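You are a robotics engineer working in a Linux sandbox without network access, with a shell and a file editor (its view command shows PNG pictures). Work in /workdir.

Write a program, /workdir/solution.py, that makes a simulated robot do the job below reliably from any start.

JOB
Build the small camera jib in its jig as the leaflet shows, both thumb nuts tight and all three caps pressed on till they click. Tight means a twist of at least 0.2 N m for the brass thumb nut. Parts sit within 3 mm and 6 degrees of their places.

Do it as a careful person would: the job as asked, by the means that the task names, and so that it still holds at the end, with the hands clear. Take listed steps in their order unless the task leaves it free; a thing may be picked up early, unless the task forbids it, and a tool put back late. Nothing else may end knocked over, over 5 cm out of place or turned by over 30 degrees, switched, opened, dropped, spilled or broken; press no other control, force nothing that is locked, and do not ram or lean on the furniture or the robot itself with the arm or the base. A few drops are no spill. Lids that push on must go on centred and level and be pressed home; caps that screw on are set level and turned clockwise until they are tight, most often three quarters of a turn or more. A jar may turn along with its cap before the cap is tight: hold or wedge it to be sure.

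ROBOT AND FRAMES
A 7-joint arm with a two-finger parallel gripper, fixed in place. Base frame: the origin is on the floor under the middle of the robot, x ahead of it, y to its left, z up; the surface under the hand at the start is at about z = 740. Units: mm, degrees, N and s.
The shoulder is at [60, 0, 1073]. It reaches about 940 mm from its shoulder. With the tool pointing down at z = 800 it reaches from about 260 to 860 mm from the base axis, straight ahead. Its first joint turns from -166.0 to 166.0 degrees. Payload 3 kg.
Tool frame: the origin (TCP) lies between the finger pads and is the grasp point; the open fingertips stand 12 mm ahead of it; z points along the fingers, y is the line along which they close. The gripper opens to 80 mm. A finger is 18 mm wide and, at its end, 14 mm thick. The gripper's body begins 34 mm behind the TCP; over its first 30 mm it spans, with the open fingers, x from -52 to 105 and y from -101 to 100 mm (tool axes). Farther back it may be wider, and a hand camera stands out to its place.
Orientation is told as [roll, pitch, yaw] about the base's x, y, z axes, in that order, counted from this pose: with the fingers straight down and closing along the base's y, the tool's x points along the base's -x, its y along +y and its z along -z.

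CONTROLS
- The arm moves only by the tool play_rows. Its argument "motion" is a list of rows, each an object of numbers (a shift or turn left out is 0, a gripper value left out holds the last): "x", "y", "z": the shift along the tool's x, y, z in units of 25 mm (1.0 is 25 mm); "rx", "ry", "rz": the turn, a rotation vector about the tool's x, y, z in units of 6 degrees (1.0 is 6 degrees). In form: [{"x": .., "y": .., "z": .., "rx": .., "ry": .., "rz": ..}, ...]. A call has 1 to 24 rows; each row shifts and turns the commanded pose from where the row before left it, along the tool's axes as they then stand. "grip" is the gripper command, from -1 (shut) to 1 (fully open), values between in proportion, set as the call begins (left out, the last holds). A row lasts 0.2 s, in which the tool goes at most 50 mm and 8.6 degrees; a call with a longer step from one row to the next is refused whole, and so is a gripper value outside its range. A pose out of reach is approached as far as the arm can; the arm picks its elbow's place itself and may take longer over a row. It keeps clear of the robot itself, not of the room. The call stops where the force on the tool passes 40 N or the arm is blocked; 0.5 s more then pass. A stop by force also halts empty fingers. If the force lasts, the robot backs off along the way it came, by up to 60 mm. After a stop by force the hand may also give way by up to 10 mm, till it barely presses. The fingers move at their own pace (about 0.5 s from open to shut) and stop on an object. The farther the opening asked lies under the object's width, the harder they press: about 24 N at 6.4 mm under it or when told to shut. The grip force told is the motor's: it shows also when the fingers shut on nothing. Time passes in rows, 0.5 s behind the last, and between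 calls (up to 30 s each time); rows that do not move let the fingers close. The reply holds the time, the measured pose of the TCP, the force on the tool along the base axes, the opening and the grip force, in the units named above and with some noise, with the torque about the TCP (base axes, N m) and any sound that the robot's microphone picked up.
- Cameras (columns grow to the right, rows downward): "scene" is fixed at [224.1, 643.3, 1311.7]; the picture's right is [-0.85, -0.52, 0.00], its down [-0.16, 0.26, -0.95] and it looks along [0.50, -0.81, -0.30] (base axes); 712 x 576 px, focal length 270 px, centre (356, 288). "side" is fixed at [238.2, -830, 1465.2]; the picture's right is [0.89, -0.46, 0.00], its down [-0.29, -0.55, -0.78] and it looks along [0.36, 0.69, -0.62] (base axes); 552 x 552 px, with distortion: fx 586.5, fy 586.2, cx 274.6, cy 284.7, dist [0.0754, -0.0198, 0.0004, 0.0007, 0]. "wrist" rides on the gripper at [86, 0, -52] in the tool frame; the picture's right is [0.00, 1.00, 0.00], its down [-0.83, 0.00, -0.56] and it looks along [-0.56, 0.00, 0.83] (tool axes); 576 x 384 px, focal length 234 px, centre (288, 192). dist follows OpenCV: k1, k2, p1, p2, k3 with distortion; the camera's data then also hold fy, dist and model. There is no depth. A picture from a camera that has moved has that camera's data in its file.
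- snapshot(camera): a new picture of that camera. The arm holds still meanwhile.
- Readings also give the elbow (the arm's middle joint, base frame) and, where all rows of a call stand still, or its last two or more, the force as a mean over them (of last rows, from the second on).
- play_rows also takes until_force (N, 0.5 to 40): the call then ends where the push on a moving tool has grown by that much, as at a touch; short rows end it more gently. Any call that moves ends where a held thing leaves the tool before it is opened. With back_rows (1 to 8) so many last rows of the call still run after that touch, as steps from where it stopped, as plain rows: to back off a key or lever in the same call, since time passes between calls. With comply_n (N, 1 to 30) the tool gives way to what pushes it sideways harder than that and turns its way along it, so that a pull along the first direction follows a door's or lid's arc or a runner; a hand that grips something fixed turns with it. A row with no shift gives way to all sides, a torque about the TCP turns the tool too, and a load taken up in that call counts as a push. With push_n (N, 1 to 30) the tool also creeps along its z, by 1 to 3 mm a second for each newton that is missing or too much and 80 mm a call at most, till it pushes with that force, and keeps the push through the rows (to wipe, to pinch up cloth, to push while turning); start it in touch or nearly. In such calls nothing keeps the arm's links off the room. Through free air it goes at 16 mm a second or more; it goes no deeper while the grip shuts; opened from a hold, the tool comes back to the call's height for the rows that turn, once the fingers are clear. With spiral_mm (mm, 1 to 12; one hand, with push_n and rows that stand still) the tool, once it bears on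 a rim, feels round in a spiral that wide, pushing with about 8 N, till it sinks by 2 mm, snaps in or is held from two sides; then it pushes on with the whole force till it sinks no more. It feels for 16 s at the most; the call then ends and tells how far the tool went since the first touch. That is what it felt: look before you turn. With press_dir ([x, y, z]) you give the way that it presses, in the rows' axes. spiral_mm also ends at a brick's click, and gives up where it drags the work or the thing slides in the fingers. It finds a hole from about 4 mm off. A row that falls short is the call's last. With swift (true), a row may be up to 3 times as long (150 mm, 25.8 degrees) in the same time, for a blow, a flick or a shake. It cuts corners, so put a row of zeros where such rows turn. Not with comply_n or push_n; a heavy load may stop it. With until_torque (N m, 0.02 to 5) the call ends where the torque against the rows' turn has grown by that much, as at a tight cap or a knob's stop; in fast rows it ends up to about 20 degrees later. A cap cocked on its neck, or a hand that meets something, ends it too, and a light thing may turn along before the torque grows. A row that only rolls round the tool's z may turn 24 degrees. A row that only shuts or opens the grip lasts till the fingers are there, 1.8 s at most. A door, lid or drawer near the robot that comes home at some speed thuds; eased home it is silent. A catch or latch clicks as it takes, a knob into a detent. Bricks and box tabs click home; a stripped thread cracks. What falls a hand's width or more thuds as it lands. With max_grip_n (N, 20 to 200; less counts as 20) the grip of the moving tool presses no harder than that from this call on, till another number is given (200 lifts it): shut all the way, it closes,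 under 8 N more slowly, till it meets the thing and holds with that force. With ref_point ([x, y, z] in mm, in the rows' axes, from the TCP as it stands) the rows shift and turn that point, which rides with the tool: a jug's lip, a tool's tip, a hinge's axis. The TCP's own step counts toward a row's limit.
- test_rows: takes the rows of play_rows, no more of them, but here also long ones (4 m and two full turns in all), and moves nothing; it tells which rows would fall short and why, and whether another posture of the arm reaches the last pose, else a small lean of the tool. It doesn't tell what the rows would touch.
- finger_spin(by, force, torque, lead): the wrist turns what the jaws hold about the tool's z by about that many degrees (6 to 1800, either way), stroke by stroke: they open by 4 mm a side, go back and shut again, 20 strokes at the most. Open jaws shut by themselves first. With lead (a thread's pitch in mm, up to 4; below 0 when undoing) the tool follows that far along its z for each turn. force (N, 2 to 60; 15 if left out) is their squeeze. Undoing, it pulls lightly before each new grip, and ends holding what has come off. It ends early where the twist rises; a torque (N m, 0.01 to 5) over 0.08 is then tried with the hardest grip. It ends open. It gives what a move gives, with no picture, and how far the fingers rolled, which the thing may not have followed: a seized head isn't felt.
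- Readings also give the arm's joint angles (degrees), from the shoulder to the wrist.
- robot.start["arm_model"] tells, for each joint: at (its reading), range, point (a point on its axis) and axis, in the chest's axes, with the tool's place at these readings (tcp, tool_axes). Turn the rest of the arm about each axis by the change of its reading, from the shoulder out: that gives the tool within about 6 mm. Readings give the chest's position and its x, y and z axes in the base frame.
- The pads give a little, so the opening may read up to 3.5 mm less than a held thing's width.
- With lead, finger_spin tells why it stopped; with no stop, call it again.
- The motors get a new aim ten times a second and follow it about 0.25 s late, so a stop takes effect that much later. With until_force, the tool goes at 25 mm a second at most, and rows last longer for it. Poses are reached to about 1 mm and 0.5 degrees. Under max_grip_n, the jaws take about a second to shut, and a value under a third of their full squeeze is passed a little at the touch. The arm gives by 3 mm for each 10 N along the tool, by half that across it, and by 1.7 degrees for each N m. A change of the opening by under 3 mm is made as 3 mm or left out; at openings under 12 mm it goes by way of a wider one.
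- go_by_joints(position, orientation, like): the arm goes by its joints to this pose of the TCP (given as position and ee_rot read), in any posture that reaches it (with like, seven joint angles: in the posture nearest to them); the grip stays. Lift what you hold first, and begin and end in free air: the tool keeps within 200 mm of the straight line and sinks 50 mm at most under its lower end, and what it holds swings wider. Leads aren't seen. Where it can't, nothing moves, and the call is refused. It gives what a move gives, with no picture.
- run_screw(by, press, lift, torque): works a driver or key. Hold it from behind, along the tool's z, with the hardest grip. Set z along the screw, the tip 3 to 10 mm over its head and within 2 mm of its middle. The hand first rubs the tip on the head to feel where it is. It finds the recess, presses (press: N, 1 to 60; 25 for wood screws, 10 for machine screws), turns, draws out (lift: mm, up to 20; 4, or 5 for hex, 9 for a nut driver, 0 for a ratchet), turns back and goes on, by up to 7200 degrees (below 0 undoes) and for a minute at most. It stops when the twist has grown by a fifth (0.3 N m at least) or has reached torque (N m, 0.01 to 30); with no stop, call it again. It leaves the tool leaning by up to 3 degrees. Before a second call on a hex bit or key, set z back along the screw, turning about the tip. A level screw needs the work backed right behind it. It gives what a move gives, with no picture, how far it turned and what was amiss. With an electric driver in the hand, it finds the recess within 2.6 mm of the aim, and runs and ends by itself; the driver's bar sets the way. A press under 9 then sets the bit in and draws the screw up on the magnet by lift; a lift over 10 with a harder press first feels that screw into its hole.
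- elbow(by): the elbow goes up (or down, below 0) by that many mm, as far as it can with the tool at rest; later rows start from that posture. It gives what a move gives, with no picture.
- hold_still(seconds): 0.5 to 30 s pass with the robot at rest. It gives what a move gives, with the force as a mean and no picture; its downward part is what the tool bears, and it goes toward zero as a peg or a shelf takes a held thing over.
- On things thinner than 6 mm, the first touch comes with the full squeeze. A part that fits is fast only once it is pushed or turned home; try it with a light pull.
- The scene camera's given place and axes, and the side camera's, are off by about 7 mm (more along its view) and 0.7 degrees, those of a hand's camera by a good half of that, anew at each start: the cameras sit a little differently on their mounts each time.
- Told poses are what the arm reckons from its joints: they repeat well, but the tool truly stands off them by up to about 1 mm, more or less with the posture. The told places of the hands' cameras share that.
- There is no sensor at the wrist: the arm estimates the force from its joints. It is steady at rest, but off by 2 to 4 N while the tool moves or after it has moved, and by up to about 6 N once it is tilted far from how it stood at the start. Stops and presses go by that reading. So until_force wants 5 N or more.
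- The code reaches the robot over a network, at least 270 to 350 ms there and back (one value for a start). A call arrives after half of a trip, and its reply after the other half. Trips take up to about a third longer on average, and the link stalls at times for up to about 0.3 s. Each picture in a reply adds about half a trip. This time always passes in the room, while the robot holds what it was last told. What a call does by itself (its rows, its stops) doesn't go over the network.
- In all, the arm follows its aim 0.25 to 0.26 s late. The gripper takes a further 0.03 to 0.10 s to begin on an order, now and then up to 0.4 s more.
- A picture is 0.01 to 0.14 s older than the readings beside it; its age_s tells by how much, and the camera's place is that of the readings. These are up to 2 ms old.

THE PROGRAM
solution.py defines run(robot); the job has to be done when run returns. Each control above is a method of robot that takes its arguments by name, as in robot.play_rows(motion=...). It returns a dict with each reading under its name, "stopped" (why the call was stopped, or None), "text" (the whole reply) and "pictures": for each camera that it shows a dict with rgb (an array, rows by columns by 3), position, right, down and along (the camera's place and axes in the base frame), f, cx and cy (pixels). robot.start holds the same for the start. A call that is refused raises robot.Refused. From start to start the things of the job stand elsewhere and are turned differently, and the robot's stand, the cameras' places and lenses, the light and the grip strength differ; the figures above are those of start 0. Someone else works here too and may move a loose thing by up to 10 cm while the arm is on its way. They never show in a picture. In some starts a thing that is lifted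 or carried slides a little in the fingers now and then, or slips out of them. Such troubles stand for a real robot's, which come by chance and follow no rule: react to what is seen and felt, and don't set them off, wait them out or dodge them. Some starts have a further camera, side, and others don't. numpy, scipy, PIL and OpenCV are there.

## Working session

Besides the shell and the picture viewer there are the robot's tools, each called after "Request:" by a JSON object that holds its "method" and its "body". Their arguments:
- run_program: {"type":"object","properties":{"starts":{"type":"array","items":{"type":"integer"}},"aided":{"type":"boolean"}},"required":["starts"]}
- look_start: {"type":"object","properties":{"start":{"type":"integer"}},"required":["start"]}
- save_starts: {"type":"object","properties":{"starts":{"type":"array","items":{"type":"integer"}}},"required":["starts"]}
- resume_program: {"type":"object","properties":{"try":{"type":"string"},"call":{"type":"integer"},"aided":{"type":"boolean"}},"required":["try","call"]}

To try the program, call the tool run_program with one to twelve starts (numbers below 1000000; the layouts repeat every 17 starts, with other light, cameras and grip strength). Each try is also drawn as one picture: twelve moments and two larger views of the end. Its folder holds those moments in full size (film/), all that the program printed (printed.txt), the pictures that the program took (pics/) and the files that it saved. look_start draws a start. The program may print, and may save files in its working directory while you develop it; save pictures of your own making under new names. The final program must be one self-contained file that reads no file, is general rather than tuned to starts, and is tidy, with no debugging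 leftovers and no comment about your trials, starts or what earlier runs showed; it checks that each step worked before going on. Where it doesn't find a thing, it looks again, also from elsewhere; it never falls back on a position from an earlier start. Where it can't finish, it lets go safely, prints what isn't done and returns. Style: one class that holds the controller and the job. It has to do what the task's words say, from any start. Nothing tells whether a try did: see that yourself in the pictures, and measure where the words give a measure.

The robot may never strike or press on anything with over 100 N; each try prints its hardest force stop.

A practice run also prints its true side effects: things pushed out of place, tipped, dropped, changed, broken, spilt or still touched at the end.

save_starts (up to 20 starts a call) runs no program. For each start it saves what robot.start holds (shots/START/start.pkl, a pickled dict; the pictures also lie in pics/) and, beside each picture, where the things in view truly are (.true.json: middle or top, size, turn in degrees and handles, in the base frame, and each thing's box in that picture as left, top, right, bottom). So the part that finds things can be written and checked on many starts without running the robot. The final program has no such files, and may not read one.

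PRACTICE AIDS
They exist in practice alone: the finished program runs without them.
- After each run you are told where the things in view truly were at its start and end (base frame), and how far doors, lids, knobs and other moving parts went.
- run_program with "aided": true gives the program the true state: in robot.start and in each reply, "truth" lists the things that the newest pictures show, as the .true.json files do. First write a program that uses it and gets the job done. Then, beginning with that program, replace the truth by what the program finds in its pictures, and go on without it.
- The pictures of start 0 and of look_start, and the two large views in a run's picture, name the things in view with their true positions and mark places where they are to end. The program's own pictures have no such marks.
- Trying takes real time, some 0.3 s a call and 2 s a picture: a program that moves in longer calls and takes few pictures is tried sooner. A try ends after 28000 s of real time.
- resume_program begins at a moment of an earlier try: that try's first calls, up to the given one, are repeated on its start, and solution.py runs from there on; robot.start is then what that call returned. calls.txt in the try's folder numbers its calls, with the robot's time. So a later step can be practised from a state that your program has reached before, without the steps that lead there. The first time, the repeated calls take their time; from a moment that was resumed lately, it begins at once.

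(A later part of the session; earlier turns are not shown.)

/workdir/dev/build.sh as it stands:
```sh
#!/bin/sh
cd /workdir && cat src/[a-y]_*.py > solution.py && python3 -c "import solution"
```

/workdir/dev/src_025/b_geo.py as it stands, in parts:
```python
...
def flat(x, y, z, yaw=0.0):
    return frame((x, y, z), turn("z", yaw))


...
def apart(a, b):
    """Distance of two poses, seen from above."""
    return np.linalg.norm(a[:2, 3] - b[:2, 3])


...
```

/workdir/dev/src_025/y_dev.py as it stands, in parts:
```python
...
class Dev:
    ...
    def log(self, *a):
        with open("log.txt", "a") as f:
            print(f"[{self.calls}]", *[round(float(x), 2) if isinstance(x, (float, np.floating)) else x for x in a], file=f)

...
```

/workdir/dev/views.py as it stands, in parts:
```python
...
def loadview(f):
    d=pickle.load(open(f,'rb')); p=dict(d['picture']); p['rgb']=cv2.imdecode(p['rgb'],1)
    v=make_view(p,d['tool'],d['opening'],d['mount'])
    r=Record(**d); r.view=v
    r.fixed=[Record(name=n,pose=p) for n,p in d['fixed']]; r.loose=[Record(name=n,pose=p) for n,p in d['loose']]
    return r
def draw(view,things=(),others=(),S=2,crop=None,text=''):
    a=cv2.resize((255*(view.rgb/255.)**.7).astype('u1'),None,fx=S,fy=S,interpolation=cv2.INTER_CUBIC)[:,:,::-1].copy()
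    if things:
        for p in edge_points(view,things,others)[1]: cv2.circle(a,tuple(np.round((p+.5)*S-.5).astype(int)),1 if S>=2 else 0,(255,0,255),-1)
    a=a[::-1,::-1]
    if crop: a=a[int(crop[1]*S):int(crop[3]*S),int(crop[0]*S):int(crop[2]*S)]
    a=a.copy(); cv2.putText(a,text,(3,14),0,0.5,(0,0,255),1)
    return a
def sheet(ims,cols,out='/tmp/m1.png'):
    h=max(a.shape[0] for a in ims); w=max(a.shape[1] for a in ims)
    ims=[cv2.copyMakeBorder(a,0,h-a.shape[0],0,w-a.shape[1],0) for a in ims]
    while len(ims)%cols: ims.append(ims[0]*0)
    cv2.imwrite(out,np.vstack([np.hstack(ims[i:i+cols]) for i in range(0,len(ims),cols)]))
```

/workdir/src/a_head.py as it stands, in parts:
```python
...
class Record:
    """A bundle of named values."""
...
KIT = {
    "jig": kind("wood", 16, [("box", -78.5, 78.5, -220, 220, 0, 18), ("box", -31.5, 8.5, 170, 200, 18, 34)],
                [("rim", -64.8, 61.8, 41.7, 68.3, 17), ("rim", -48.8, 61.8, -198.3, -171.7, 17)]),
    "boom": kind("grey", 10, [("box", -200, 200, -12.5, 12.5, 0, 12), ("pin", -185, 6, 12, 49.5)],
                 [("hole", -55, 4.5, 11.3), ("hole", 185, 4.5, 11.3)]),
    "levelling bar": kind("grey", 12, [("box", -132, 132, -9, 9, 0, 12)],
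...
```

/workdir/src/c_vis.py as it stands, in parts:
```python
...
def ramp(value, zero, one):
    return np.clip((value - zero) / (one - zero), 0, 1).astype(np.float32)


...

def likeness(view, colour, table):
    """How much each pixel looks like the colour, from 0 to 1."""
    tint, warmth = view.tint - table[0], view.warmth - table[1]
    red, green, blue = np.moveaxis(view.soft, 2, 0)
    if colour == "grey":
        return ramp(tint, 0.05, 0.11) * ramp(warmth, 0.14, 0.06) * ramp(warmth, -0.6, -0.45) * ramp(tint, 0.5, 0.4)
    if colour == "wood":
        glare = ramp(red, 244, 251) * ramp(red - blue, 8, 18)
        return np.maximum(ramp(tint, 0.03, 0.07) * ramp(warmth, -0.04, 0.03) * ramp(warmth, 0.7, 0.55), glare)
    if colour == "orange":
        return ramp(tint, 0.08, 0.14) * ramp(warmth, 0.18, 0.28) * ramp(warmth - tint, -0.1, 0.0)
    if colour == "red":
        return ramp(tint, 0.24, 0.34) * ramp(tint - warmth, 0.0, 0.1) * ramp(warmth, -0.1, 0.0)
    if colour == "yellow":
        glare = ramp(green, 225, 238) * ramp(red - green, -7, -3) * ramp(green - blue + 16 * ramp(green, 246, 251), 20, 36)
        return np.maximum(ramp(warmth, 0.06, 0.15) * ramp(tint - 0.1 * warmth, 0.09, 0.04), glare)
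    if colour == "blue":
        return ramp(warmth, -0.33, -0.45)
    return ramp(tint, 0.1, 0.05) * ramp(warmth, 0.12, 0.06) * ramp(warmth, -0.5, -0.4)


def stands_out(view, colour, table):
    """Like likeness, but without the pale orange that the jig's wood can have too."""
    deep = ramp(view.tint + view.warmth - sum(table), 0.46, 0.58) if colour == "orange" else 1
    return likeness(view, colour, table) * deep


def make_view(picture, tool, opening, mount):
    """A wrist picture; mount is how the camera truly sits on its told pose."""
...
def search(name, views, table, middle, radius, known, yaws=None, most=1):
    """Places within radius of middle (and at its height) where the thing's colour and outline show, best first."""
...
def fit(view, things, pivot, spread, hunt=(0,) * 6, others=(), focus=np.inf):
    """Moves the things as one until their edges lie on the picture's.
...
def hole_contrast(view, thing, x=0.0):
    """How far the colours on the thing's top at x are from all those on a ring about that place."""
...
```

Request:
{"method": "run_program", "body": {"starts": [39,1026,1109,1035,1046,1028,1053,1071], "aided": true}}

```text
start 39: the program ran to its end; ended at 1410 s after 731 calls; force stops 12, the hardest at 43 N; side effects: none; picture: runs/033_start39/film.png
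truly, at the start (base frame, mm): mast bracket middle [703.0, 137.0, 761.0], turned -126.0 degrees; camera bracket middle [843.0, -440.0, 763.0], turned -75.0 degrees; spacer middle [529.0, -335.0, 744.0], turned -67.0 degrees; spacer middle [594.0, -486.0, 744.0], turned -60.0 degrees; spacer middle [747.0, -404.0, 744.0], turned -86.0 degrees; spacer middle [648.0, -455.0, 744.0], turned -78.0 degrees; jib boom middle [570.0, -58.0, 765.0], turned -96.0 degrees; leveling bar middle [649.0, -174.0, 746.0], turned -87.0 degrees; large counterweight middle [485.0, 36.0, 747.0], turned -65.0 degrees; small counterweight middle [547.0, 265.0, 746.0], turned -79.0 degrees; brass thumb nut middle [743.0, 217.0, 748.0], turned -66.0 degrees; pin cap middle [540.0, -448.0, 747.0], turned -111.0 degrees; brass thumb nut middle [831.0, 270.0, 748.0], turned -75.0 degrees; pin cap middle [757.0, -524.0, 747.0], turned -90.0 degrees; post cap middle [553.0, 188.0, 748.0], turned -71.0 degrees
truly, at the end (base frame, mm): mast bracket middle [748.0, -75.0, 773.0], turned -90.0 degrees; camera bracket middle [756.0, -332.0, 775.0], turned -90.0 degrees; spacer middle [738.0, -75.0, 770.0], turned -36.0 degrees; spacer middle [738.0, -316.0, 770.0], turned -14.0 degrees; spacer middle [793.0, -76.0, 770.0], turned -56.0 degrees; spacer middle [793.0, -316.0, 770.0], turned -18.0 degrees; jib boom middle [738.0, -130.0, 799.0], turned -90.0 degrees; leveling bar middle [793.0, -195.0, 780.0], turned -90.0 degrees; large counterweight middle [738.0, 55.0, 793.0], turned -5.0 degrees; small counterweight middle [739.0, 55.0, 806.0], turned -109.0 degrees; brass thumb nut middle [793.0, -75.0, 794.0], turned -107.0 degrees; pin cap middle [793.0, -315.0, 794.0], turned -96.0 degrees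; brass thumb nut middle [738.0, -75.0, 794.0], turned -126.0 degrees; pin cap middle [738.0, -316.0, 794.0], turned -89.0 degrees; post cap middle [738.0, 55.0, 821.0], turned -86.0 degrees; leaflet middle [998.0, 6.0, 873.0], turned -81.0 degrees
The jib is built.

start 1026: the program ran to its end; ended at 1450 s after 719 calls; force stops 13, the hardest at 52 N; side effects: none; picture: runs/033_start1026/film.png
truly, at the start (base frame, mm): mast bracket middle [741.0, 157.0, 761.0], turned -78.0 degrees; camera bracket middle [729.0, -403.0, 763.0], turned -96.0 degrees; spacer middle [587.0, -388.0, 744.0], turned -97.0 degrees; spacer middle [498.0, -424.0, 744.0], turned -70.0 degrees; spacer middle [642.0, -405.0, 744.0], turned -78.0 degrees; spacer middle [613.0, -447.0, 744.0], turned -109.0 degrees; jib boom middle [541.0, -155.0, 765.0], turned -76.0 degrees; leveling bar middle [651.0, -108.0, 746.0], turned -94.0 degrees; large counterweight middle [534.0, 119.0, 747.0], turned -90.0 degrees; small counterweight middle [632.0, 140.0, 746.0], turned -91.0 degrees; brass thumb nut middle [849.0, 247.0, 748.0], turned -115.0 degrees; pin cap middle [685.0, -468.0, 747.0], turned -106.0 degrees; brass thumb nut middle [739.0, 272.0, 748.0], turned -114.0 degrees; pin cap middle [797.0, -466.0, 747.0], turned -90.0 degrees; post cap middle [668.0, 238.0, 748.0], turned -68.0 degrees
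truly, at the end (base frame, mm): mast bracket middle [748.0, -75.0, 773.0], turned -90.0 degrees; camera bracket middle [756.0, -331.0, 775.0], turned -90.0 degrees; spacer middle [738.0, -75.0, 770.0], turned -68.0 degrees; spacer middle [739.0, -314.0, 770.0], turned -26.0 degrees; spacer middle [793.0, -74.0, 770.0], turned -62.0 degrees; spacer middle [793.0, -315.0, 770.0], turned -65.0 degrees; jib boom middle [738.0, -130.0, 799.0], turned -90.0 degrees; leveling bar middle [793.0, -194.0, 780.0], turned 90.0 degrees; large counterweight middle [738.0, 55.0, 793.0], turned -44.0 degrees; small counterweight middle [738.0, 56.0, 806.0], turned -105.0 degrees; brass thumb nut middle [793.0, -75.0, 794.0], turned -155.0 degrees; pin cap middle [738.0, -315.0, 794.0], turned -107.0 degrees; brass thumb nut middle [738.0, -75.0, 794.0], turned -156.0 degrees; pin cap middle [793.0, -315.0, 794.0], turned -94.0 degrees; post cap middle [737.0, 55.0, 821.0], turned -82.0 degrees; leaflet middle [1030.0, -89.0, 873.0], turned -91.0 degrees
The jib is built.

start 1109: the program ran to its end; ended at 1403 s after 712 calls; force stops 14, the hardest at 42 N; side effects: none; picture: runs/033_start1109/film.png
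truly, at the start (base frame, mm): mast bracket middle [768.0, 141.0, 761.0], turned -116.0 degrees; camera bracket middle [888.0, -312.0, 763.0], turned -107.0 degrees; spacer middle [612.0, -296.0, 744.0], turned -76.0 degrees; spacer middle [696.0, -508.0, 744.0], turned -67.0 degrees; spacer middle [593.0, -364.0, 744.0], turned -84.0 degrees; spacer middle [631.0, -453.0, 744.0], turned -78.0 degrees; jib boom middle [521.0, -147.0, 765.0], turned -98.0 degrees; leveling bar middle [608.0, -65.0, 746.0], turned -97.0 degrees; large counterweight middle [587.0, 145.0, 747.0], turned -110.0 degrees; small counterweight middle [508.0, 105.0, 746.0], turned -83.0 degrees; brass thumb nut middle [738.0, 269.0, 748.0], turned -112.0 degrees; pin cap middle [680.0, -558.0, 747.0], turned -60.0 degrees; brass thumb nut middle [793.0, 248.0, 748.0], turned -96.0 degrees; pin cap middle [691.0, -394.0, 747.0], turned -92.0 degrees; post cap middle [662.0, 224.0, 748.0], turned -110.0 degrees
truly, at the end (base frame, mm): mast bracket middle [748.0, -75.0, 773.0], turned -90.0 degrees; camera bracket middle [756.0, -331.0, 775.0], turned -90.0 degrees; spacer middle [794.0, -76.0, 770.0], turned -47.0 degrees; spacer middle [738.0, -315.0, 770.0], turned -38.0 degrees; spacer middle [738.0, -76.0, 770.0], turned -61.0 degrees; spacer middle [792.0, -316.0, 770.0], turned -34.0 degrees; jib boom middle [738.0, -130.0, 799.0], turned -90.0 degrees; leveling bar middle [793.0, -196.0, 780.0], turned 90.0 degrees; large counterweight middle [738.0, 55.0, 793.0], turned -65.0 degrees; small counterweight middle [739.0, 55.0, 806.0], turned -99.0 degrees; brass thumb nut middle [738.0, -75.0, 794.0], turned -154.0 degrees; pin cap middle [738.0, -315.0, 794.0], turned -54.0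 degrees; brass thumb nut middle [793.0, -75.0, 794.0], turned -140.0 degrees; pin cap middle [793.0, -315.0, 794.0], turned -69.0 degrees; post cap middle [738.0, 55.0, 821.0], turned -125.0 degrees; leaflet middle [994.0, -29.0, 873.0], turned -86.0 degrees
The jib is built.

start 1035: the program ran to its end; ended at 1450 s after 745 calls; force stops 15, the hardest at 42 N; side effects: none; picture: runs/033_start1035/film.png
truly, at the start (base frame, mm): mast bracket middle [706.0, 111.0, 761.0], turned -88.0 degrees; camera bracket middle [802.0, -404.0, 763.0], turned -67.0 degrees; spacer middle [643.0, -342.0, 744.0], turned -122.0 degrees; spacer middle [684.0, -497.0, 744.0], turned -87.0 degrees; spacer middle [596.0, -363.0, 744.0], turned -57.0 degrees; spacer middle [604.0, -457.0, 744.0], turned -89.0 degrees; jib boom middle [553.0, -96.0, 765.0], turned -91.0 degrees; leveling bar middle [615.0, -111.0, 746.0], turned -94.0 degrees; large counterweight middle [467.0, 62.0, 747.0], turned -72.0 degrees; small counterweight middle [568.0, 181.0, 746.0], turned -119.0 degrees; brass thumb nut middle [841.0, 239.0, 748.0], turned -105.0 degrees; pin cap middle [622.0, -551.0, 747.0], turned -89.0 degrees; brass thumb nut middle [813.0, 150.0, 748.0], turned -104.0 degrees; pin cap middle [687.0, -426.0, 747.0], turned -112.0 degrees; post cap middle [739.0, 212.0, 748.0], turned -61.0 degrees
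truly, at the end (base frame, mm): mast bracket middle [748.0, -75.0, 773.0], turned -90.0 degrees; camera bracket middle [756.0, -331.0, 775.0], turned -90.0 degrees; spacer middle [793.0, -75.0, 770.0], turned -122.0 degrees; spacer middle [738.0, -314.0, 770.0], turned -42.0 degrees; spacer middle [739.0, -75.0, 770.0], turned -26.0 degrees; spacer middle [793.0, -315.0, 770.0], turned -45.0 degrees; jib boom middle [738.0, -129.0, 799.0], turned -90.0 degrees; leveling bar middle [793.0, -195.0, 780.0], turned 90.0 degrees; large counterweight middle [739.0, 55.0, 793.0], turned -27.0 degrees; small counterweight middle [739.0, 55.0, 806.0], turned -135.0 degrees; brass thumb nut middle [738.0, -75.0, 794.0], turned -156.0 degrees; pin cap middle [738.0, -315.0, 794.0], turned -79.0 degrees; brass thumb nut middle [793.0, -75.0, 794.0], turned -148.0 degrees; pin cap middle [793.0, -315.0, 794.0], turned -97.0 degrees; post cap middle [738.0, 56.0, 821.0], turned -77.0 degrees; leaflet middle [969.0, -43.0, 873.0], turned -82.0 degrees
Trying the pin cap again: the pin cap has slid in the fingers.
The jib is built.

start 1046: the program ran to its end; ended at 1431 s after 709 calls; force stops 14, the hardest at 44 N; side effects: none; picture: runs/033_start1046/film.png
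truly, at the start (base frame, mm): mast bracket middle [867.0, 155.0, 761.0], turned -59.0 degrees; camera bracket middle [742.0, -430.0, 763.0], turned -112.0 degrees; spacer middle [596.0, -384.0, 744.0], turned -73.0 degrees; spacer middle [555.0, -458.0, 744.0], turned -119.0 degrees; spacer middle [632.0, -336.0, 744.0], turned -89.0 degrees; spacer middle [651.0, -485.0, 744.0], turned -115.0 degrees; jib boom middle [543.0, -135.0, 765.0], turned -79.0 degrees; leveling bar middle [650.0, -173.0, 746.0], turned -96.0 degrees; large counterweight middle [569.0, 135.0, 747.0], turned -86.0 degrees; small counterweight middle [469.0, 135.0, 746.0], turned -69.0 degrees; brass thumb nut middle [844.0, 258.0, 748.0], turned -60.0 degrees; pin cap middle [598.0, -502.0, 747.0], turned -108.0 degrees; brass thumb nut middle [758.0, 124.0, 748.0], turned -55.0 degrees; pin cap middle [717.0, -558.0, 747.0], turned -106.0 degrees; post cap middle [637.0, 170.0, 748.0], turned -122.0 degrees
truly, at the end (base frame, mm): mast bracket middle [748.0, -75.0, 773.0], turned -90.0 degrees; camera bracket middle [756.0, -331.0, 775.0], turned -90.0 degrees; spacer middle [739.0, -75.0, 770.0], turned -42.0 degrees; spacer middle [738.0, -314.0, 770.0], turned -75.0 degrees; spacer middle [793.0, -75.0, 770.0], turned -134.0 degrees; spacer middle [793.0, -315.0, 770.0], turned -72.0 degrees; jib boom middle [738.0, -130.0, 799.0], turned -90.0 degrees; leveling bar middle [793.0, -195.0, 780.0], turned 90.0 degrees; large counterweight middle [739.0, 55.0, 793.0], turned -41.0 degrees; small counterweight middle [739.0, 56.0, 806.0], turned -84.0 degrees; brass thumb nut middle [738.0, -75.0, 794.0], turned -101.0 degrees; pin cap middle [793.0, -315.0, 794.0], turned -92.0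 degrees; brass thumb nut middle [793.0, -75.0, 794.0], turned 173.0 degrees; pin cap middle [738.0, -315.0, 794.0], turned -102.0 degrees; post cap middle [739.0, 55.0, 821.0], turned -137.0 degrees; leaflet middle [957.0, -171.0, 873.0], turned -84.0 degrees
The jib is built.

start 1028: the program ran to its end; ended at 1612 s after 803 calls; force stops 14, the hardest at 42 N; side effects: none; picture: runs/033_start1028/film.png
truly, at the start (base frame, mm): mast bracket middle [792.0, 137.0, 761.0], turned -62.0 degrees; camera bracket middle [755.0, -433.0, 763.0], turned -72.0 degrees; spacer middle [615.0, -328.0, 744.0], turned -118.0 degrees; spacer middle [540.0, -445.0, 744.0], turned -109.0 degrees; spacer middle [604.0, -383.0, 744.0], turned -55.0 degrees; spacer middle [606.0, -445.0, 744.0], turned -75.0 degrees; jib boom middle [530.0, -162.0, 765.0], turned -92.0 degrees; leveling bar middle [655.0, -103.0, 746.0], turned -94.0 degrees; large counterweight middle [646.0, 143.0, 747.0], turned -88.0 degrees; small counterweight middle [471.0, 109.0, 746.0], turned -62.0 degrees; brass thumb nut middle [728.0, 279.0, 748.0], turned -111.0 degrees; pin cap middle [541.0, -494.0, 747.0], turned -121.0 degrees; brass thumb nut middle [835.0, 241.0, 748.0], turned -94.0 degrees; pin cap middle [681.0, -534.0, 747.0], turned -95.0 degrees; post cap middle [626.0, 204.0, 748.0], turned -90.0 degrees
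truly, at the end (base frame, mm): mast bracket middle [748.0, -75.0, 773.0], turned -90.0 degrees; camera bracket middle [756.0, -331.0, 775.0], turned -90.0 degrees; spacer middle [793.0, -74.0, 770.0], turned -86.0 degrees; spacer middle [739.0, -314.0, 770.0], turned -63.0 degrees; spacer middle [738.0, -74.0, 770.0], turned -24.0 degrees; spacer middle [793.0, -315.0, 770.0], turned -31.0 degrees; jib boom middle [738.0, -129.0, 799.0], turned -90.0 degrees; leveling bar middle [793.0, -195.0, 780.0], turned 90.0 degrees; large counterweight middle [738.0, 57.0, 793.0], turned -13.0 degrees; small counterweight middle [738.0, 56.0, 806.0], turned -77.0 degrees; brass thumb nut middle [738.0, -75.0, 794.0], turned -170.0 degrees; pin cap middle [738.0, -315.0, 794.0], turned -107.0 degrees; brass thumb nut middle [793.0, -75.0, 794.0], turned -134.0 degrees; pin cap middle [793.0, -315.0, 794.0], turned -94.0 degrees; post cap middle [738.0, 56.0, 821.0], turned -105.0 degrees; leaflet middle [983.0, -165.0, 873.0], turned -98.0 degrees
Trying the pin cap again: the pin cap slipped out of the fingers.
The jib is built.

start 1053: the program ran to its end; ended at 1425 s after 735 calls; force stops 12, the hardest at 40 N; side effects: none; picture: runs/033_start1053/film.png
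truly, at the start (base frame, mm): mast bracket middle [683.0, 126.0, 761.0], turned -57.0 degrees; camera bracket middle [763.0, -399.0, 763.0], turned -80.0 degrees; spacer middle [524.0, -391.0, 744.0], turned -72.0 degrees; spacer middle [508.0, -442.0, 744.0], turned -75.0 degrees; spacer middle [594.0, -395.0, 744.0], turned -88.0 degrees; spacer middle [742.0, -510.0, 744.0], turned -114.0 degrees; jib boom middle [535.0, -150.0, 765.0], turned -103.0 degrees; leveling bar middle [653.0, -136.0, 746.0], turned -93.0 degrees; large counterweight middle [555.0, 133.0, 747.0], turned -60.0 degrees; small counterweight middle [582.0, 263.0, 746.0], turned -94.0 degrees; brass thumb nut middle [866.0, 149.0, 748.0], turned -111.0 degrees; pin cap middle [696.0, -552.0, 747.0], turned -58.0 degrees; brass thumb nut middle [765.0, 264.0, 748.0], turned -115.0 degrees; pin cap middle [609.0, -496.0, 747.0], turned -79.0 degrees; post cap middle [697.0, 247.0, 748.0], turned -128.0 degrees
truly, at the end (base frame, mm): mast bracket middle [748.0, -76.0, 773.0], turned -90.0 degrees; camera bracket middle [755.0, -332.0, 775.0], turned -90.0 degrees; spacer middle [738.0, -75.0, 770.0], turned -33.0 degrees; spacer middle [793.0, -316.0, 770.0], turned -30.0 degrees; spacer middle [793.0, -75.0, 770.0], turned -50.0 degrees; spacer middle [738.0, -315.0, 770.0], turned -83.0 degrees; jib boom middle [737.0, -131.0, 799.0], turned -90.0 degrees; leveling bar middle [792.0, -196.0, 780.0], turned -90.0 degrees; large counterweight middle [737.0, 54.0, 793.0], turned -15.0 degrees; small counterweight middle [737.0, 54.0, 806.0], turned -124.0 degrees; brass thumb nut middle [793.0, -76.0, 794.0], turned -142.0 degrees; pin cap middle [737.0, -316.0, 794.0], turned -53.0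 degrees; brass thumb nut middle [738.0, -76.0, 794.0], turned -158.0 degrees; pin cap middle [792.0, -316.0, 794.0], turned -64.0 degrees; post cap middle [737.0, 54.0, 821.0], turned -143.0 degrees; leaflet middle [963.0, -151.0, 873.0], turned -95.0 degrees
The jib is built.

start 1071: the program ran to its end; ended at 1416 s after 711 calls; force stops 11, the hardest at 43 N; side effects: none; picture: runs/033_start1071/film.png
truly, at the start (base frame, mm): mast bracket middle [795.0, 184.0, 761.0], turned -88.0 degrees; camera bracket middle [801.0, -435.0, 763.0], turned -87.0 degrees; spacer middle [460.0, -314.0, 744.0], turned -64.0 degrees; spacer middle [520.0, -427.0, 744.0], turned -110.0 degrees; spacer middle [556.0, -381.0, 744.0], turned -95.0 degrees; spacer middle [640.0, -415.0, 744.0], turned -101.0 degrees; jib boom middle [543.0, -129.0, 765.0], turned -96.0 degrees; leveling bar middle [629.0, -110.0, 746.0], turned -87.0 degrees; large counterweight middle [551.0, 123.0, 747.0], turned -94.0 degrees; small counterweight middle [594.0, 259.0, 746.0], turned -59.0 degrees; brass thumb nut middle [683.0, 128.0, 748.0], turned -122.0 degrees; pin cap middle [696.0, -553.0, 747.0], turned -111.0 degrees; brass thumb nut middle [751.0, 278.0, 748.0], turned -114.0 degrees; pin cap middle [699.0, -512.0, 747.0], turned -103.0 degrees; post cap middle [703.0, 258.0, 748.0], turned -93.0 degrees
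truly, at the end (base frame, mm): mast bracket middle [748.0, -75.0, 773.0], turned -90.0 degrees; camera bracket middle [755.0, -331.0, 775.0], turned -90.0 degrees; spacer middle [793.0, -315.0, 770.0], turned -19.0 degrees; spacer middle [738.0, -315.0, 770.0], turned -65.0 degrees; spacer middle [738.0, -76.0, 770.0], turned -52.0 degrees; spacer middle [793.0, -75.0, 770.0], turned -85.0 degrees; jib boom middle [738.0, -130.0, 799.0], turned -90.0 degrees; leveling bar middle [793.0, -196.0, 780.0], turned -90.0 degrees; large counterweight middle [739.0, 56.0, 793.0], turned -49.0 degrees; small counterweight middle [739.0, 56.0, 806.0], turned -89.0 degrees; brass thumb nut middle [793.0, -75.0, 794.0], turned -150.0 degrees; pin cap middle [737.0, -315.0, 794.0], turned -106.0 degrees; brass thumb nut middle [738.0, -75.0, 794.0], turned -156.0 degrees; pin cap middle [792.0, -315.0, 794.0], turned -73.0 degrees; post cap middle [739.0, 55.0, 821.0], turned -108.0 degrees; leaflet middle [968.0, -99.0, 873.0], turned -85.0 degrees
The jib is built.
```

```bash
cd /workdir; cat dev/nuts.py; cat dev/stat.py
```

```text
"""usage: nuts.py run_dir end_yaw_at_793 end_yaw_at_738 ... : angle of each nut past its set-on yaw"""
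import sys,re,json,glob,numpy as np
def rows(d):
    for l in open(d+'/log.txt'):
        m=re.match(r'\[(\d+)\]\s+> (.*?)\[(.*?)\] \[(.*?)\] F \[(.*?)\] T \[(.*?)\] w (\S+) (\S+)',l)
        if m: yield dict(n=int(m[1]),opt=m[2],p=eval(m[3]),r=eval(m[4]),F=eval(m[5]),T=eval(m[6]),w=float(m[7]),g=float(m[8]),l=l)
        else: yield dict(l=l,opt=None)
def seton(d):
    k=int(d.split('start')[1])%17
    tr={}
    for f in glob.glob(f'/workdir/shots/{k}/pics/*.true.json'):
        t=json.load(open(f)); t=t['things'] if isinstance(t,dict) else t
        for x in t:
            if 'nut' in x['name']: tr[tuple(np.round(np.array(x['centre'][:2])/20))]=[np.array(x['centre'][:2]),x['yaw'],'']
    nuts=list(tr.values()); out=[]; state=None; last=None; grip=0
    for r in rows(d):
        if 'pick thumb nut' in r['l']: state='picking'
        elif r['opt'] is not None:
            if state=='picking' and 'grip=-1' in r['opt'] and r['w']>20:
                nut=min(nuts,key=lambda n:np.linalg.norm(n[0]-r['p'][:2])); y0=r['r'][2]; state='held'; grip=r['g']
            elif state=='held' and ('left the tool' in r['l'] or ('grip=' in r['opt'] and 'grip=-1' not in r['opt'])):
                nut[1]+=r['r'][2]-y0; nut[0]=np.array(r['p'][:2]); state=None
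                if 'left' in r['l']: nut[2]+='?'
            last=r
        elif state=='held' and ' down ' in r['l']:
            nut[1]+=last['r'][2]-y0; nut[0]=np.array([0,0]); out.append((nut[1],nut[2])); state=None
    return out,grip
if __name__=='__main__':
    a=sys.argv[1:]
    for d,e1,e2 in zip(a[::3],a[1::3],a[2::3]):
        d=glob.glob(f'/workdir/runs/*_start{d}')[-1] if d.isdigit() else d
        out,g=seton(d)
        print(d[-12:],'grip',g,[f'{(y-float(e)+180)%360-180:.0f}{q}' for (y,q),e in zip(out,(e1,e2))])
import sys,re,glob,collections,numpy as np
S=collections.defaultdict(list)
for d in [d for a in sys.argv[1:] for d in sorted(glob.glob(f'/workdir/runs/{a}*'))]:
    name=None
    for l in open(d+'/log.txt'):
        m=re.search(r'STEP (.*) t ',l)
        if m: name=m[1]; first=True
        v=[np.array(x.split(),float) for x in re.findall(r'\[([-\d. e]+ [-\d. e]+)\]',l)] if '  > ' not in l and ',' not in l else []
        t=l.split()
        if len(t)<2: continue
        if t[1]=='still': S[name,'still'].append((float(t[-1]),np.hypot(*v[0][:2])))
        if t[1]=='check': S[name,'check'].append((float(t[-1]),np.hypot(*v[0][:2])))
        if t[1]=='local': S[name,'local'].append((float(t[-1]),np.hypot(*v[0][:2])))
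        if t[1]=='hold': S[name,'hold'].append((float(t[t.index('wide')-1]),float(t[-3])-float(t[t.index('wide')-1]),float(t[-1])))
        if t[1]=='spiral': S[name,'spiral'].append((1,))
for name in dict.fromkeys(k[0] for k in S):
    o=f'{name[:14]:14s}'
    for k in ('still','local','check'):
        a=np.array(S[name,k]); o+=f' {k} n{len(a)} sh{a[:,0].min():.2f}/{np.median(a[:,0]):.2f} d{np.median(a[:,1]):.1f}/{a[:,1].max():.1f}'
    a=np.array(S[name,'hold']); o+=f' hold sh{a[:,0].min():.2f} gain{np.median(a[:,1]):.2f}/{a[:,1].max():.2f} shift{np.median(a[:,2]):.1f}/{a[:,2].max():.1f} spirals {len(S[name,"spiral"])}'
    print(o)
```

```bash
cd /workdir; python3 dev/nuts.py 39 -107 -126 1026 -155 -156 1109 -140 -154 1035 -148 -156 1046 173 -101 1028 -134 -170 1053 -142 -158 1071 -150 -156 38 -139 -155 40 -156 -157 41 -135 -161 42 -131 -168 43 -127 -102; python3 dev/stat.py 033; for d in runs/033_* runs/026_*; do echo -n "$(grep -c snap $d/log.txt) "; done; echo; cat runs/033_*/log.txt | grep -E "  seen" | awk '{for(i=1;i<=NF;i++) if($i=="was") print $(i-1), $3}' | sort -n | head -8 | tr '\n' ';'
```

```text
/033_start39 grip 21.8 ['26', '28']
33_start1026 grip 23.4 ['24', '27']
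33_start1109 grip 42.3 ['29', '27']
33_start1035 grip 35.9 ['30', '27']
33_start1046 grip 27.2 ['27', '26']
33_start1028 grip 27.9 ['28', '29']
33_start1053 grip 44.0 ['24', '28']
33_start1071 grip 33.1 ['28', '27']
/026_start38 grip 35.6 ['28', '28']
/026_start40 grip 40.6 ['27', '28']
/026_start41 grip 38.9 ['26', '29']
/026_start42 grip 43.0 ['26', '26']
/026_start43 grip 32.0 ['27', '27']
mast bracket   still n8 sh0.70/0.86 d0.4/1.3 local n8 sh0.48/0.70 d0.6/1.2 check n8 sh0.72/0.93 d0.4/1.0 hold sh0.41 gain-0.03/0.14 shift2.2/12.1 spirals 2
camera bracket still n11 sh0.71/0.84 d0.4/1.3 local n8 sh0.39/0.70 d0.3/0.6 check n8 sh0.63/0.86 d0.8/1.0 hold sh0.47 gain0.00/0.21 shift1.2/3.4 spirals 6
spacer         still n33 sh0.63/0.77 d0.3/1.5 local n32 sh0.71/0.89 d0.7/1.3 check n33 sh0.58/0.79 d0.7/1.6 hold sh0.49 gain0.08/0.27 shift2.3/8.3 spirals 12
boom           still n8 sh0.66/0.91 d0.6/1.4 local n8 sh0.54/0.72 d0.7/1.1 check n8 sh0.66/0.81 d0.5/2.1 hold sh0.72 gain-0.02/0.18 shift2.7/5.4 spirals 1
levelling bar  still n8 sh0.69/0.93 d0.9/1.3 local n8 sh0.00/0.00 d0.5/1.1 check n8 sh0.65/0.93 d0.8/1.9 hold sh0.73 gain0.02/0.05 shift2.7/4.9 spirals 4
thumb nut      still n22 sh0.70/0.81 d0.4/1.4 local n16 sh0.71/0.88 d0.5/1.0 check n16 sh0.84/0.93 d0.7/1.4 hold sh0.36 gain0.08/0.38 shift3.0/3.5 spirals 0
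pin cap        still n26 sh0.41/0.85 d0.5/4.8 local n16 sh0.55/0.74 d0.5/1.2 check n16 sh0.74/0.90 d0.6/1.0 hold sh0.46 gain0.10/0.35 shift2.8/6.8 spirals 0
large counterw still n8 sh0.69/0.79 d0.4/0.6 local n8 sh0.85/0.93 d0.5/1.3 check n8 sh0.62/0.76 d0.7/1.1 hold sh0.53 gain0.03/0.22 shift1.6/3.1 spirals 0
small counterw still n8 sh0.74/0.81 d0.3/0.5 local n8 sh0.63/0.73 d0.4/0.5 check n8 sh0.78/0.84 d0.6/1.2 hold sh0.59 gain0.05/0.16 shift1.9/4.2 spirals 0
post cap       still n8 sh0.80/0.85 d0.4/0.5 local n8 sh0.59/0.81 d0.4/1.1 check n8 sh0.78/0.85 d0.5/1.4 hold sh0.54 gain0.15/0.35 shift2.9/3.2 spirals 0
3 3 3 3 3 3 3 3 3 0 3 3 3 3 
0.31 spacer;0.33 spacer;0.34 camera;0.37 camera;0.37 camera;0.38 levelling;0.49 camera;0.5 spacer;
```

```bash
cd /workdir; cat > /tmp/a.py <<'E'
from views import *
import re
out=[]
for d in sorted(glob.glob('/workdir/runs/0[23][36]_*')):
    for l in open(d+'/log.txt'):
        m=re.match(r'\[(\d+)\]   seen ([a-z ]+) \[(.*?)\] (\S+) (\S+) was',l)
        if m and float(m[5])<0.45: out.append((float(m[5]),d,int(m[1]),m[2],np.array(m[3].split(),float),float(m[4])))
ims=[]
for s,d,n,name,p,yaw in sorted(out,key=lambda o:o[0])[:8]:
    r=loadview(f'{d}/view_{n:03d}.pkl'); t=Record(name=name,pose=flat(*p,yaw)); v=r.view
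    known=r.fixed+[x for x in r.loose if apart(x.pose,t.pose)>15]
    c=search(name,[v],r.table,p,12,known,(yaw-7,yaw+7))
    print(d[-10:],n,name,s,c and round(c[0].score,2),round(fit(v,[t],t.pose,(1,1,0,0,0,1),others=known).share,2), KIT[name].round and round(hole_contrast(v,t),2))
    crop=(168,112,408,272) if KIT[name].round else (48,32,528,352)
    a=draw(v,[],S=2 if KIT[name].round else 1,crop=crop,text=f'{d[-4:]} {s}')
    L=cv2.cvtColor((255*likeness(v,KIT[name].colour,r.table)[::-1,::-1]).astype('u1'),cv2.COLOR_GRAY2BGR)[crop[1]:crop[3],crop[0]:crop[2]]
    ims+=[cv2.resize(a,(360,240)),cv2.resize(L,(360,240))]
sheet(ims,4)
E
PYTHONPATH=$PYTHONPATH:dev python3 /tmp/a.py
```

```text
_start1026 103 spacer 0.31 0.36 0.87 0.96
23_start36 85 mast bracket 0.32 0.75 0.43 False
23_start36 118 mast bracket 0.32 0.75 0.44 False
23_start36 137 mast bracket 0.32 0.75 0.44 False
23_start36 214 mast bracket 0.32 0.75 0.44 False
23_start36 238 mast bracket 0.32 0.75 0.45 False
23_start36 322 mast bracket 0.32 0.75 0.43 False
23_start36 330 mast bracket 0.32 0.75 0.46 False
```

View /tmp/m1.png

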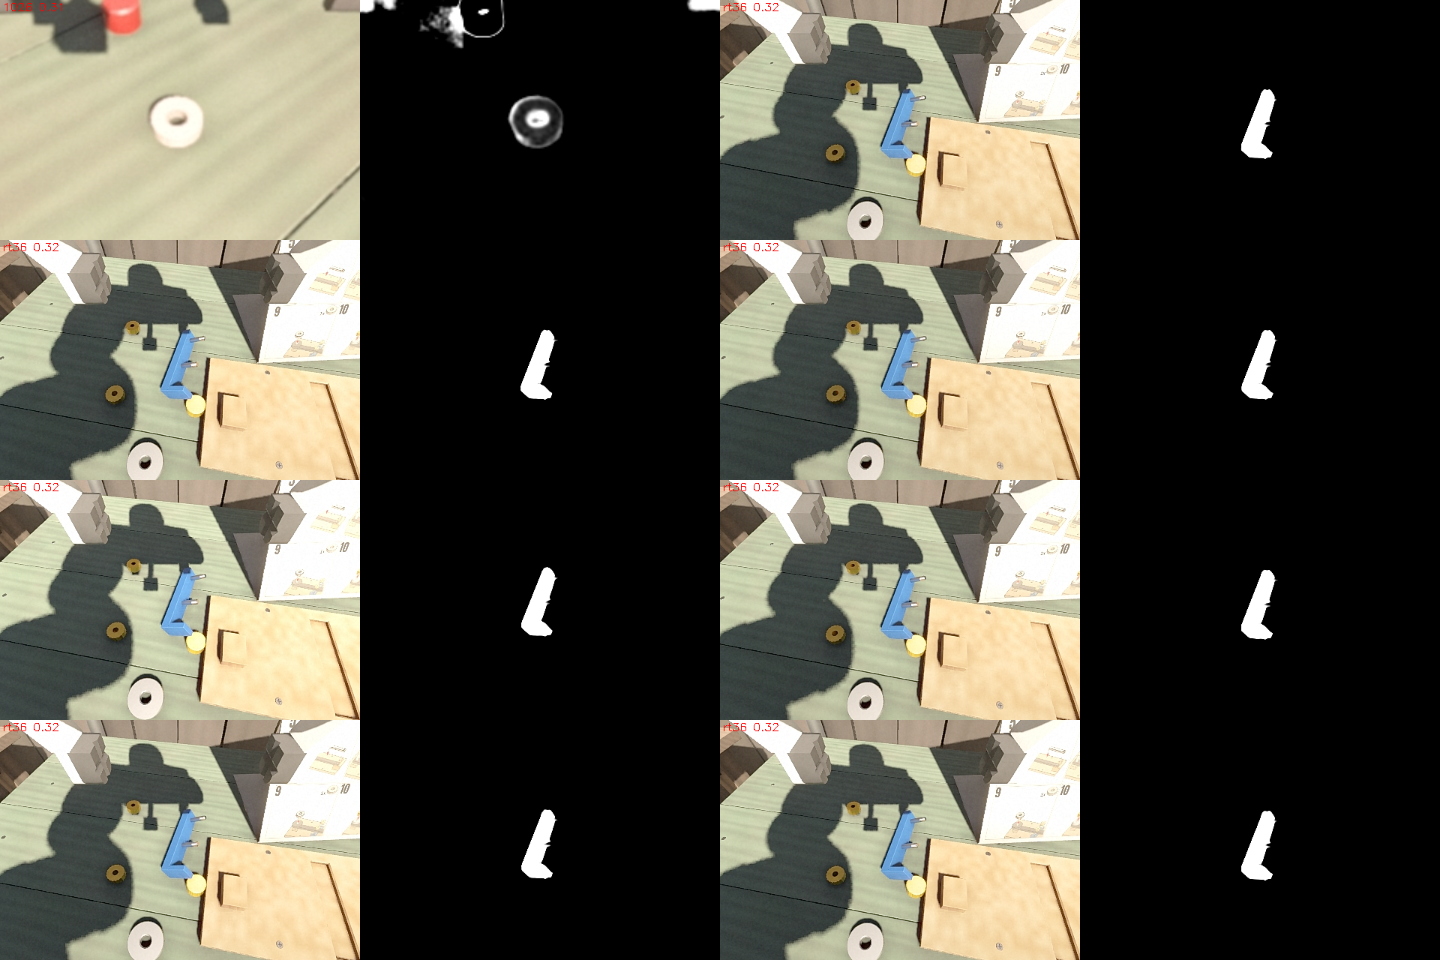

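```bash
cd /workdir; sed -i "s#0\[23\]\[36\]_\*#033_*#; s#\[:8\]:#[:6]:#" /tmp/a.py; sed -i "s#^    crop=#    q=project(v,carry(t.pose,(7.5 if KIT[name].round else 8,0,KIT[name].height))[None])[0][0].round().astype(int); print('   ',v.soft[q[1],q[0]],round(v.tint[q[1],q[0]]-r.table[0],2),round(v.warmth[q[1],q[0]]-r.table[1],2),np.round(r.table,2))\n    crop=#" /tmp/a.py; PYTHONPATH=$PYTHONPATH:dev python3 /tmp/a.py
```

```text
_start1026 103 spacer 0.31 0.36 0.87 0.96
    [254.83 254.45 237.95] 0.06 -0.17 [-0.09  0.23]
_start1026 63 spacer 0.33 0.37 0.9 0.93
    [254.04 253.85 236.59] 0.06 -0.17 [-0.09  0.23]
_start1053 50 camera bracket 0.34 0.54 0.64 False
    [167.    87.43  46.87] 0.36 0.65 [-0.12  0.13]
33_start39 47 camera bracket 0.37 0.44 0.83 False
    [211.59 149.67  90.4 ] 0.2 0.48 [-0.16  0.1 ]
33_start39 62 camera bracket 0.37 0.49 0.77 False
    [254.69 222.24 153.32] 0.09 0.27 [-0.16  0.1 ]
_start1053 190 levelling bar 0.38 0.7 0.54 False
    [185.52 167.72 154.6 ] 0.17 -0.02 [-0.12  0.13]
```

View /tmp/m1.png

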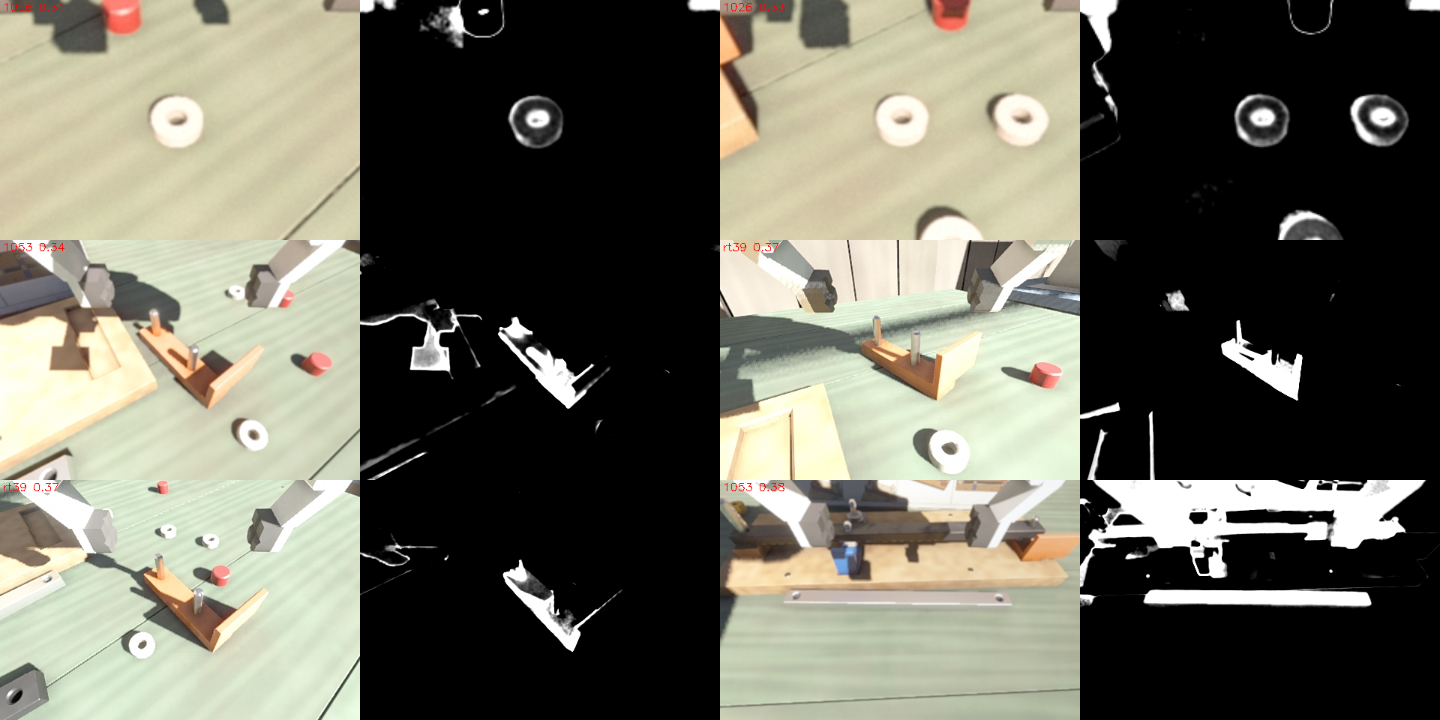

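```bash
cd /workdir; cat > /tmp/ed.py <<'E'
V='src/c_vis.py'
s=open(V).read(); a=s.index("def likeness("); b=s.index("def stands_out(")
s=s[:a]+'''def likeness(view, colour, table):
    """How much each pixel looks like the colour, from 0 to 1. Glare washes colours out and is judged apart."""
    tint, warmth = view.tint - table[0], view.warmth - table[1]
    red, green, blue = np.moveaxis(view.soft, 2, 0)
    glare = 0.0
    if colour == "grey":
        match = ramp(tint, 0.05, 0.11) * ramp(warmth, 0.14, 0.06) * ramp(warmth, -0.6, -0.45) * ramp(tint, 0.5, 0.4)
        glare = ramp(red, 244, 251) * ramp(blue, 205, 220)
    elif colour == "wood":
        match = ramp(tint, 0.03, 0.07) * ramp(warmth, -0.04, 0.03) * ramp(warmth, 0.7, 0.55)
        glare = ramp(red, 244, 251) * ramp(red - blue, 8, 18)
    elif colour == "orange":
        match = ramp(tint, 0.08, 0.14) * ramp(warmth, 0.18, 0.28) * ramp(warmth - tint, -0.1, 0.0)
        glare = ramp(red, 244, 251) * ramp(green - blue, 25, 40)
    elif colour == "yellow":
        match = ramp(warmth, 0.06, 0.15) * ramp(tint - 0.1 * warmth, 0.09, 0.04)
        depth = green - blue + 16 * ramp(green, 246, 251) - 60 * max(table[1] - 0.07, 0)
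        glare = ramp(green, 225, 238) * ramp(red - green, -7, -3) * ramp(depth, 20, 36)
    elif colour == "red":
        match = ramp(tint, 0.24, 0.34) * ramp(tint - warmth, 0.0, 0.1) * ramp(warmth, -0.1, 0.0)
    elif colour == "blue":
        match = ramp(warmth, -0.33, -0.45)
    else:
        match = ramp(tint, 0.1, 0.05) * ramp(warmth, 0.12, 0.06) * ramp(warmth, -0.5, -0.4)
    return np.maximum(match, glare)


'''+s[b:]
open(V,'w').write(s)
E
python3 /tmp/ed.py; dev/build.sh; PYTHONPATH=$PYTHONPATH:dev python3 /tmp/a.py | grep start; timeout 500 python3 dev/remap.py 033 026_start41 025_start3; cd dev; python3 yellow.py 033
```

```text
_start1026 103 spacer 0.31 0.84 0.87 0.96
_start1026 63 spacer 0.33 0.84 0.9 0.93
_start1053 50 camera bracket 0.34 0.85 0.64 False
33_start39 47 camera bracket 0.37 0.65 0.83 False
33_start39 62 camera bracket 0.37 0.71 0.77 False
_start1053 190 levelling bar 0.38 0.7 0.54 False
033_start1026 | 15 min 0.52 levelling bar 18s  | 15 min 0.55 levelling bar 15s 
033_start1028 | 15 min 0.58 levelling bar 21s  | 15 min 0.53 levelling bar 14s 
033_start1035 | 15 min 0.66 camera bracket 17s  | 15 min 0.67 camera bracket 16s 
033_start1046 | 15 min 0.50 levelling bar 16s  | 15 min 0.57 spacer 15s 
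033_start1053 | 15 min 0.52 mast bracket 20s  | 15 min 0.52 mast bracket 13s 
033_start1071 | 15 min 0.52 thumb nut 17s  | 15 min 0.52 thumb nut 16s 
033_start1109 | 15 min 0.60 camera bracket 17s  | 15 min 0.64 mast bracket 15s 
033_start39 | 15 min 0.60 levelling bar 18s  | 15 min 0.46 camera bracket 13s 
026_start41 | 15 min 0.54 levelling bar 17s  | 15 min 0.59 levelling bar 16s 
025_start3 | 15 min 0.58 camera bracket 18s  | 15 min 0.65 small counterweight 18s 
033_start1026 | 0.76 | 0.60 | 0.58 | 0.76 | 0.60 | 0.58
033_start1028 | 0.79 | 0.80 | 0.71 | 0.79 | 0.80 | 0.71
033_start1035 | 0.74 | 0.74 | 0.86 | 0.77 | 0.76 | 0.87
033_start1046 | 0.77 | 0.68 | 0.68 | 0.77 | 0.68 | 0.68
033_start1053 | 0.67 | 0.60 | 0.66 | 0.67 | 0.60 | 0.66
033_start1071 | 0.69 | 0.52 | 0.66 | 0.69 | 0.52 | 0.66
033_start1109 | 0.77 junk 0.60 ['thumb nut'] | 0.73 | 0.79 | 0.77 junk 0.60 ['thumb nut'] | 0.73 | 0.79
033_start39 | 0.77 | 0.66 | 0.69 | 0.77 | 0.66 | 0.69
```

```bash
cd /workdir; python3 - <<'E'
p='src/a_head.py'; L=open(p).read().split('\n')
i=[k for k,l in enumerate(L) if l.startswith('    "post cap"')][0]; L[i],L[i+1]=L[i+1],L[i]
open(p,'w').write('\n'.join(L))
E
dev/build.sh; grep -n -A3 '"small counterweight": kind' solution.py | cut -c1-60; timeout 575 python3 dev/remap.py 021 022 026 033_start1109 | awk '{print}' | cut -c1-130
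```

```text
51:    "small counterweight": kind("grey", 11, [("disc", 0, 
52-    "thumb nut": kind("yellow", 9, [("disc", 0, 12.7, 4, 
53-    "post cap": kind("yellow", 9, [("disc", 0, 14, 0, 16.
54-    "pin cap": kind("red", 7, [("disc", 0, 10, 0, 14.5)],
021_start17 | 15 min 0.67 camera bracket 19s  | 15 min 0.67 camera bracket 18s 
021_start18 | 15 min 0.50 levelling bar 19s  | 15 min 0.63 camera bracket 17s 
021_start19 | 15 min 0.60 levelling bar 20s  | 15 min 0.59 levelling bar 16s 
021_start21 | 15 min 0.61 mast bracket 20s  | 15 min 0.61 mast bracket 15s 
021_start22 | 15 min 0.51 levelling bar 18s  | 14 min 0.56 levelling bar 16s MISS camera bracket [ 843. -439.]
021_start23 | 15 min 0.64 spacer 18s  | 15 min 0.64 spacer 15s 
022_start20 | 15 min 0.62 camera bracket 20s  | 15 min 0.65 levelling bar 16s 
022_start24 | 15 min 0.55 camera bracket 19s  | 15 min 0.52 levelling bar 14s 
022_start25 | 15 min 0.60 levelling bar 19s  | 15 min 0.54 levelling bar 17s 
022_start26 | 15 min 0.50 levelling bar 17s  | 15 min 0.49 levelling bar 16s 
022_start27 | 15 min 0.64 camera bracket 20s  | 15 min 0.61 camera bracket 16s 
022_start28 | 15 min 0.55 camera bracket 21s  | 15 min 0.58 post cap 17s 
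022_start29 | 15 min 0.63 large counterweight 19s  | 15 min 0.63 large counterweight 17s 
022_start30 | 15 min 0.59 camera bracket 20s  | 14 min 0.62 levelling bar 19s MISS camera bracket [ 848. -434.]
022_start31 | 15 min 0.70 levelling bar 22s  | 15 min 0.55 mast bracket 17s 
022_start32 | 15 min 0.53 levelling bar 24s  | 15 min 0.45 levelling bar 22s 
022_start33 | 15 min 0.50 levelling bar 24s  | 15 min 0.52 levelling bar 18s 
026_start38 | 15 min 0.59 camera bracket 21s  | 15 min 0.61 camera bracket 18s 
026_start40 | 15 min 0.56 levelling bar 22s  | 15 min 0.59 levelling bar 17s 
026_start41 | 15 min 0.54 levelling bar 22s  | 15 min 0.59 levelling bar 19s 
026_start42 | 15 min 0.63 large counterweight 19s  | 15 min 0.63 large counterweight 18s 
026_start43 | 15 min 0.47 levelling bar 23s  | 15 min 0.46 levelling bar 18s 
033_start1109 | 15 min 0.60 camera bracket 20s  | 15 min 0.64 mast bracket 16s 
```

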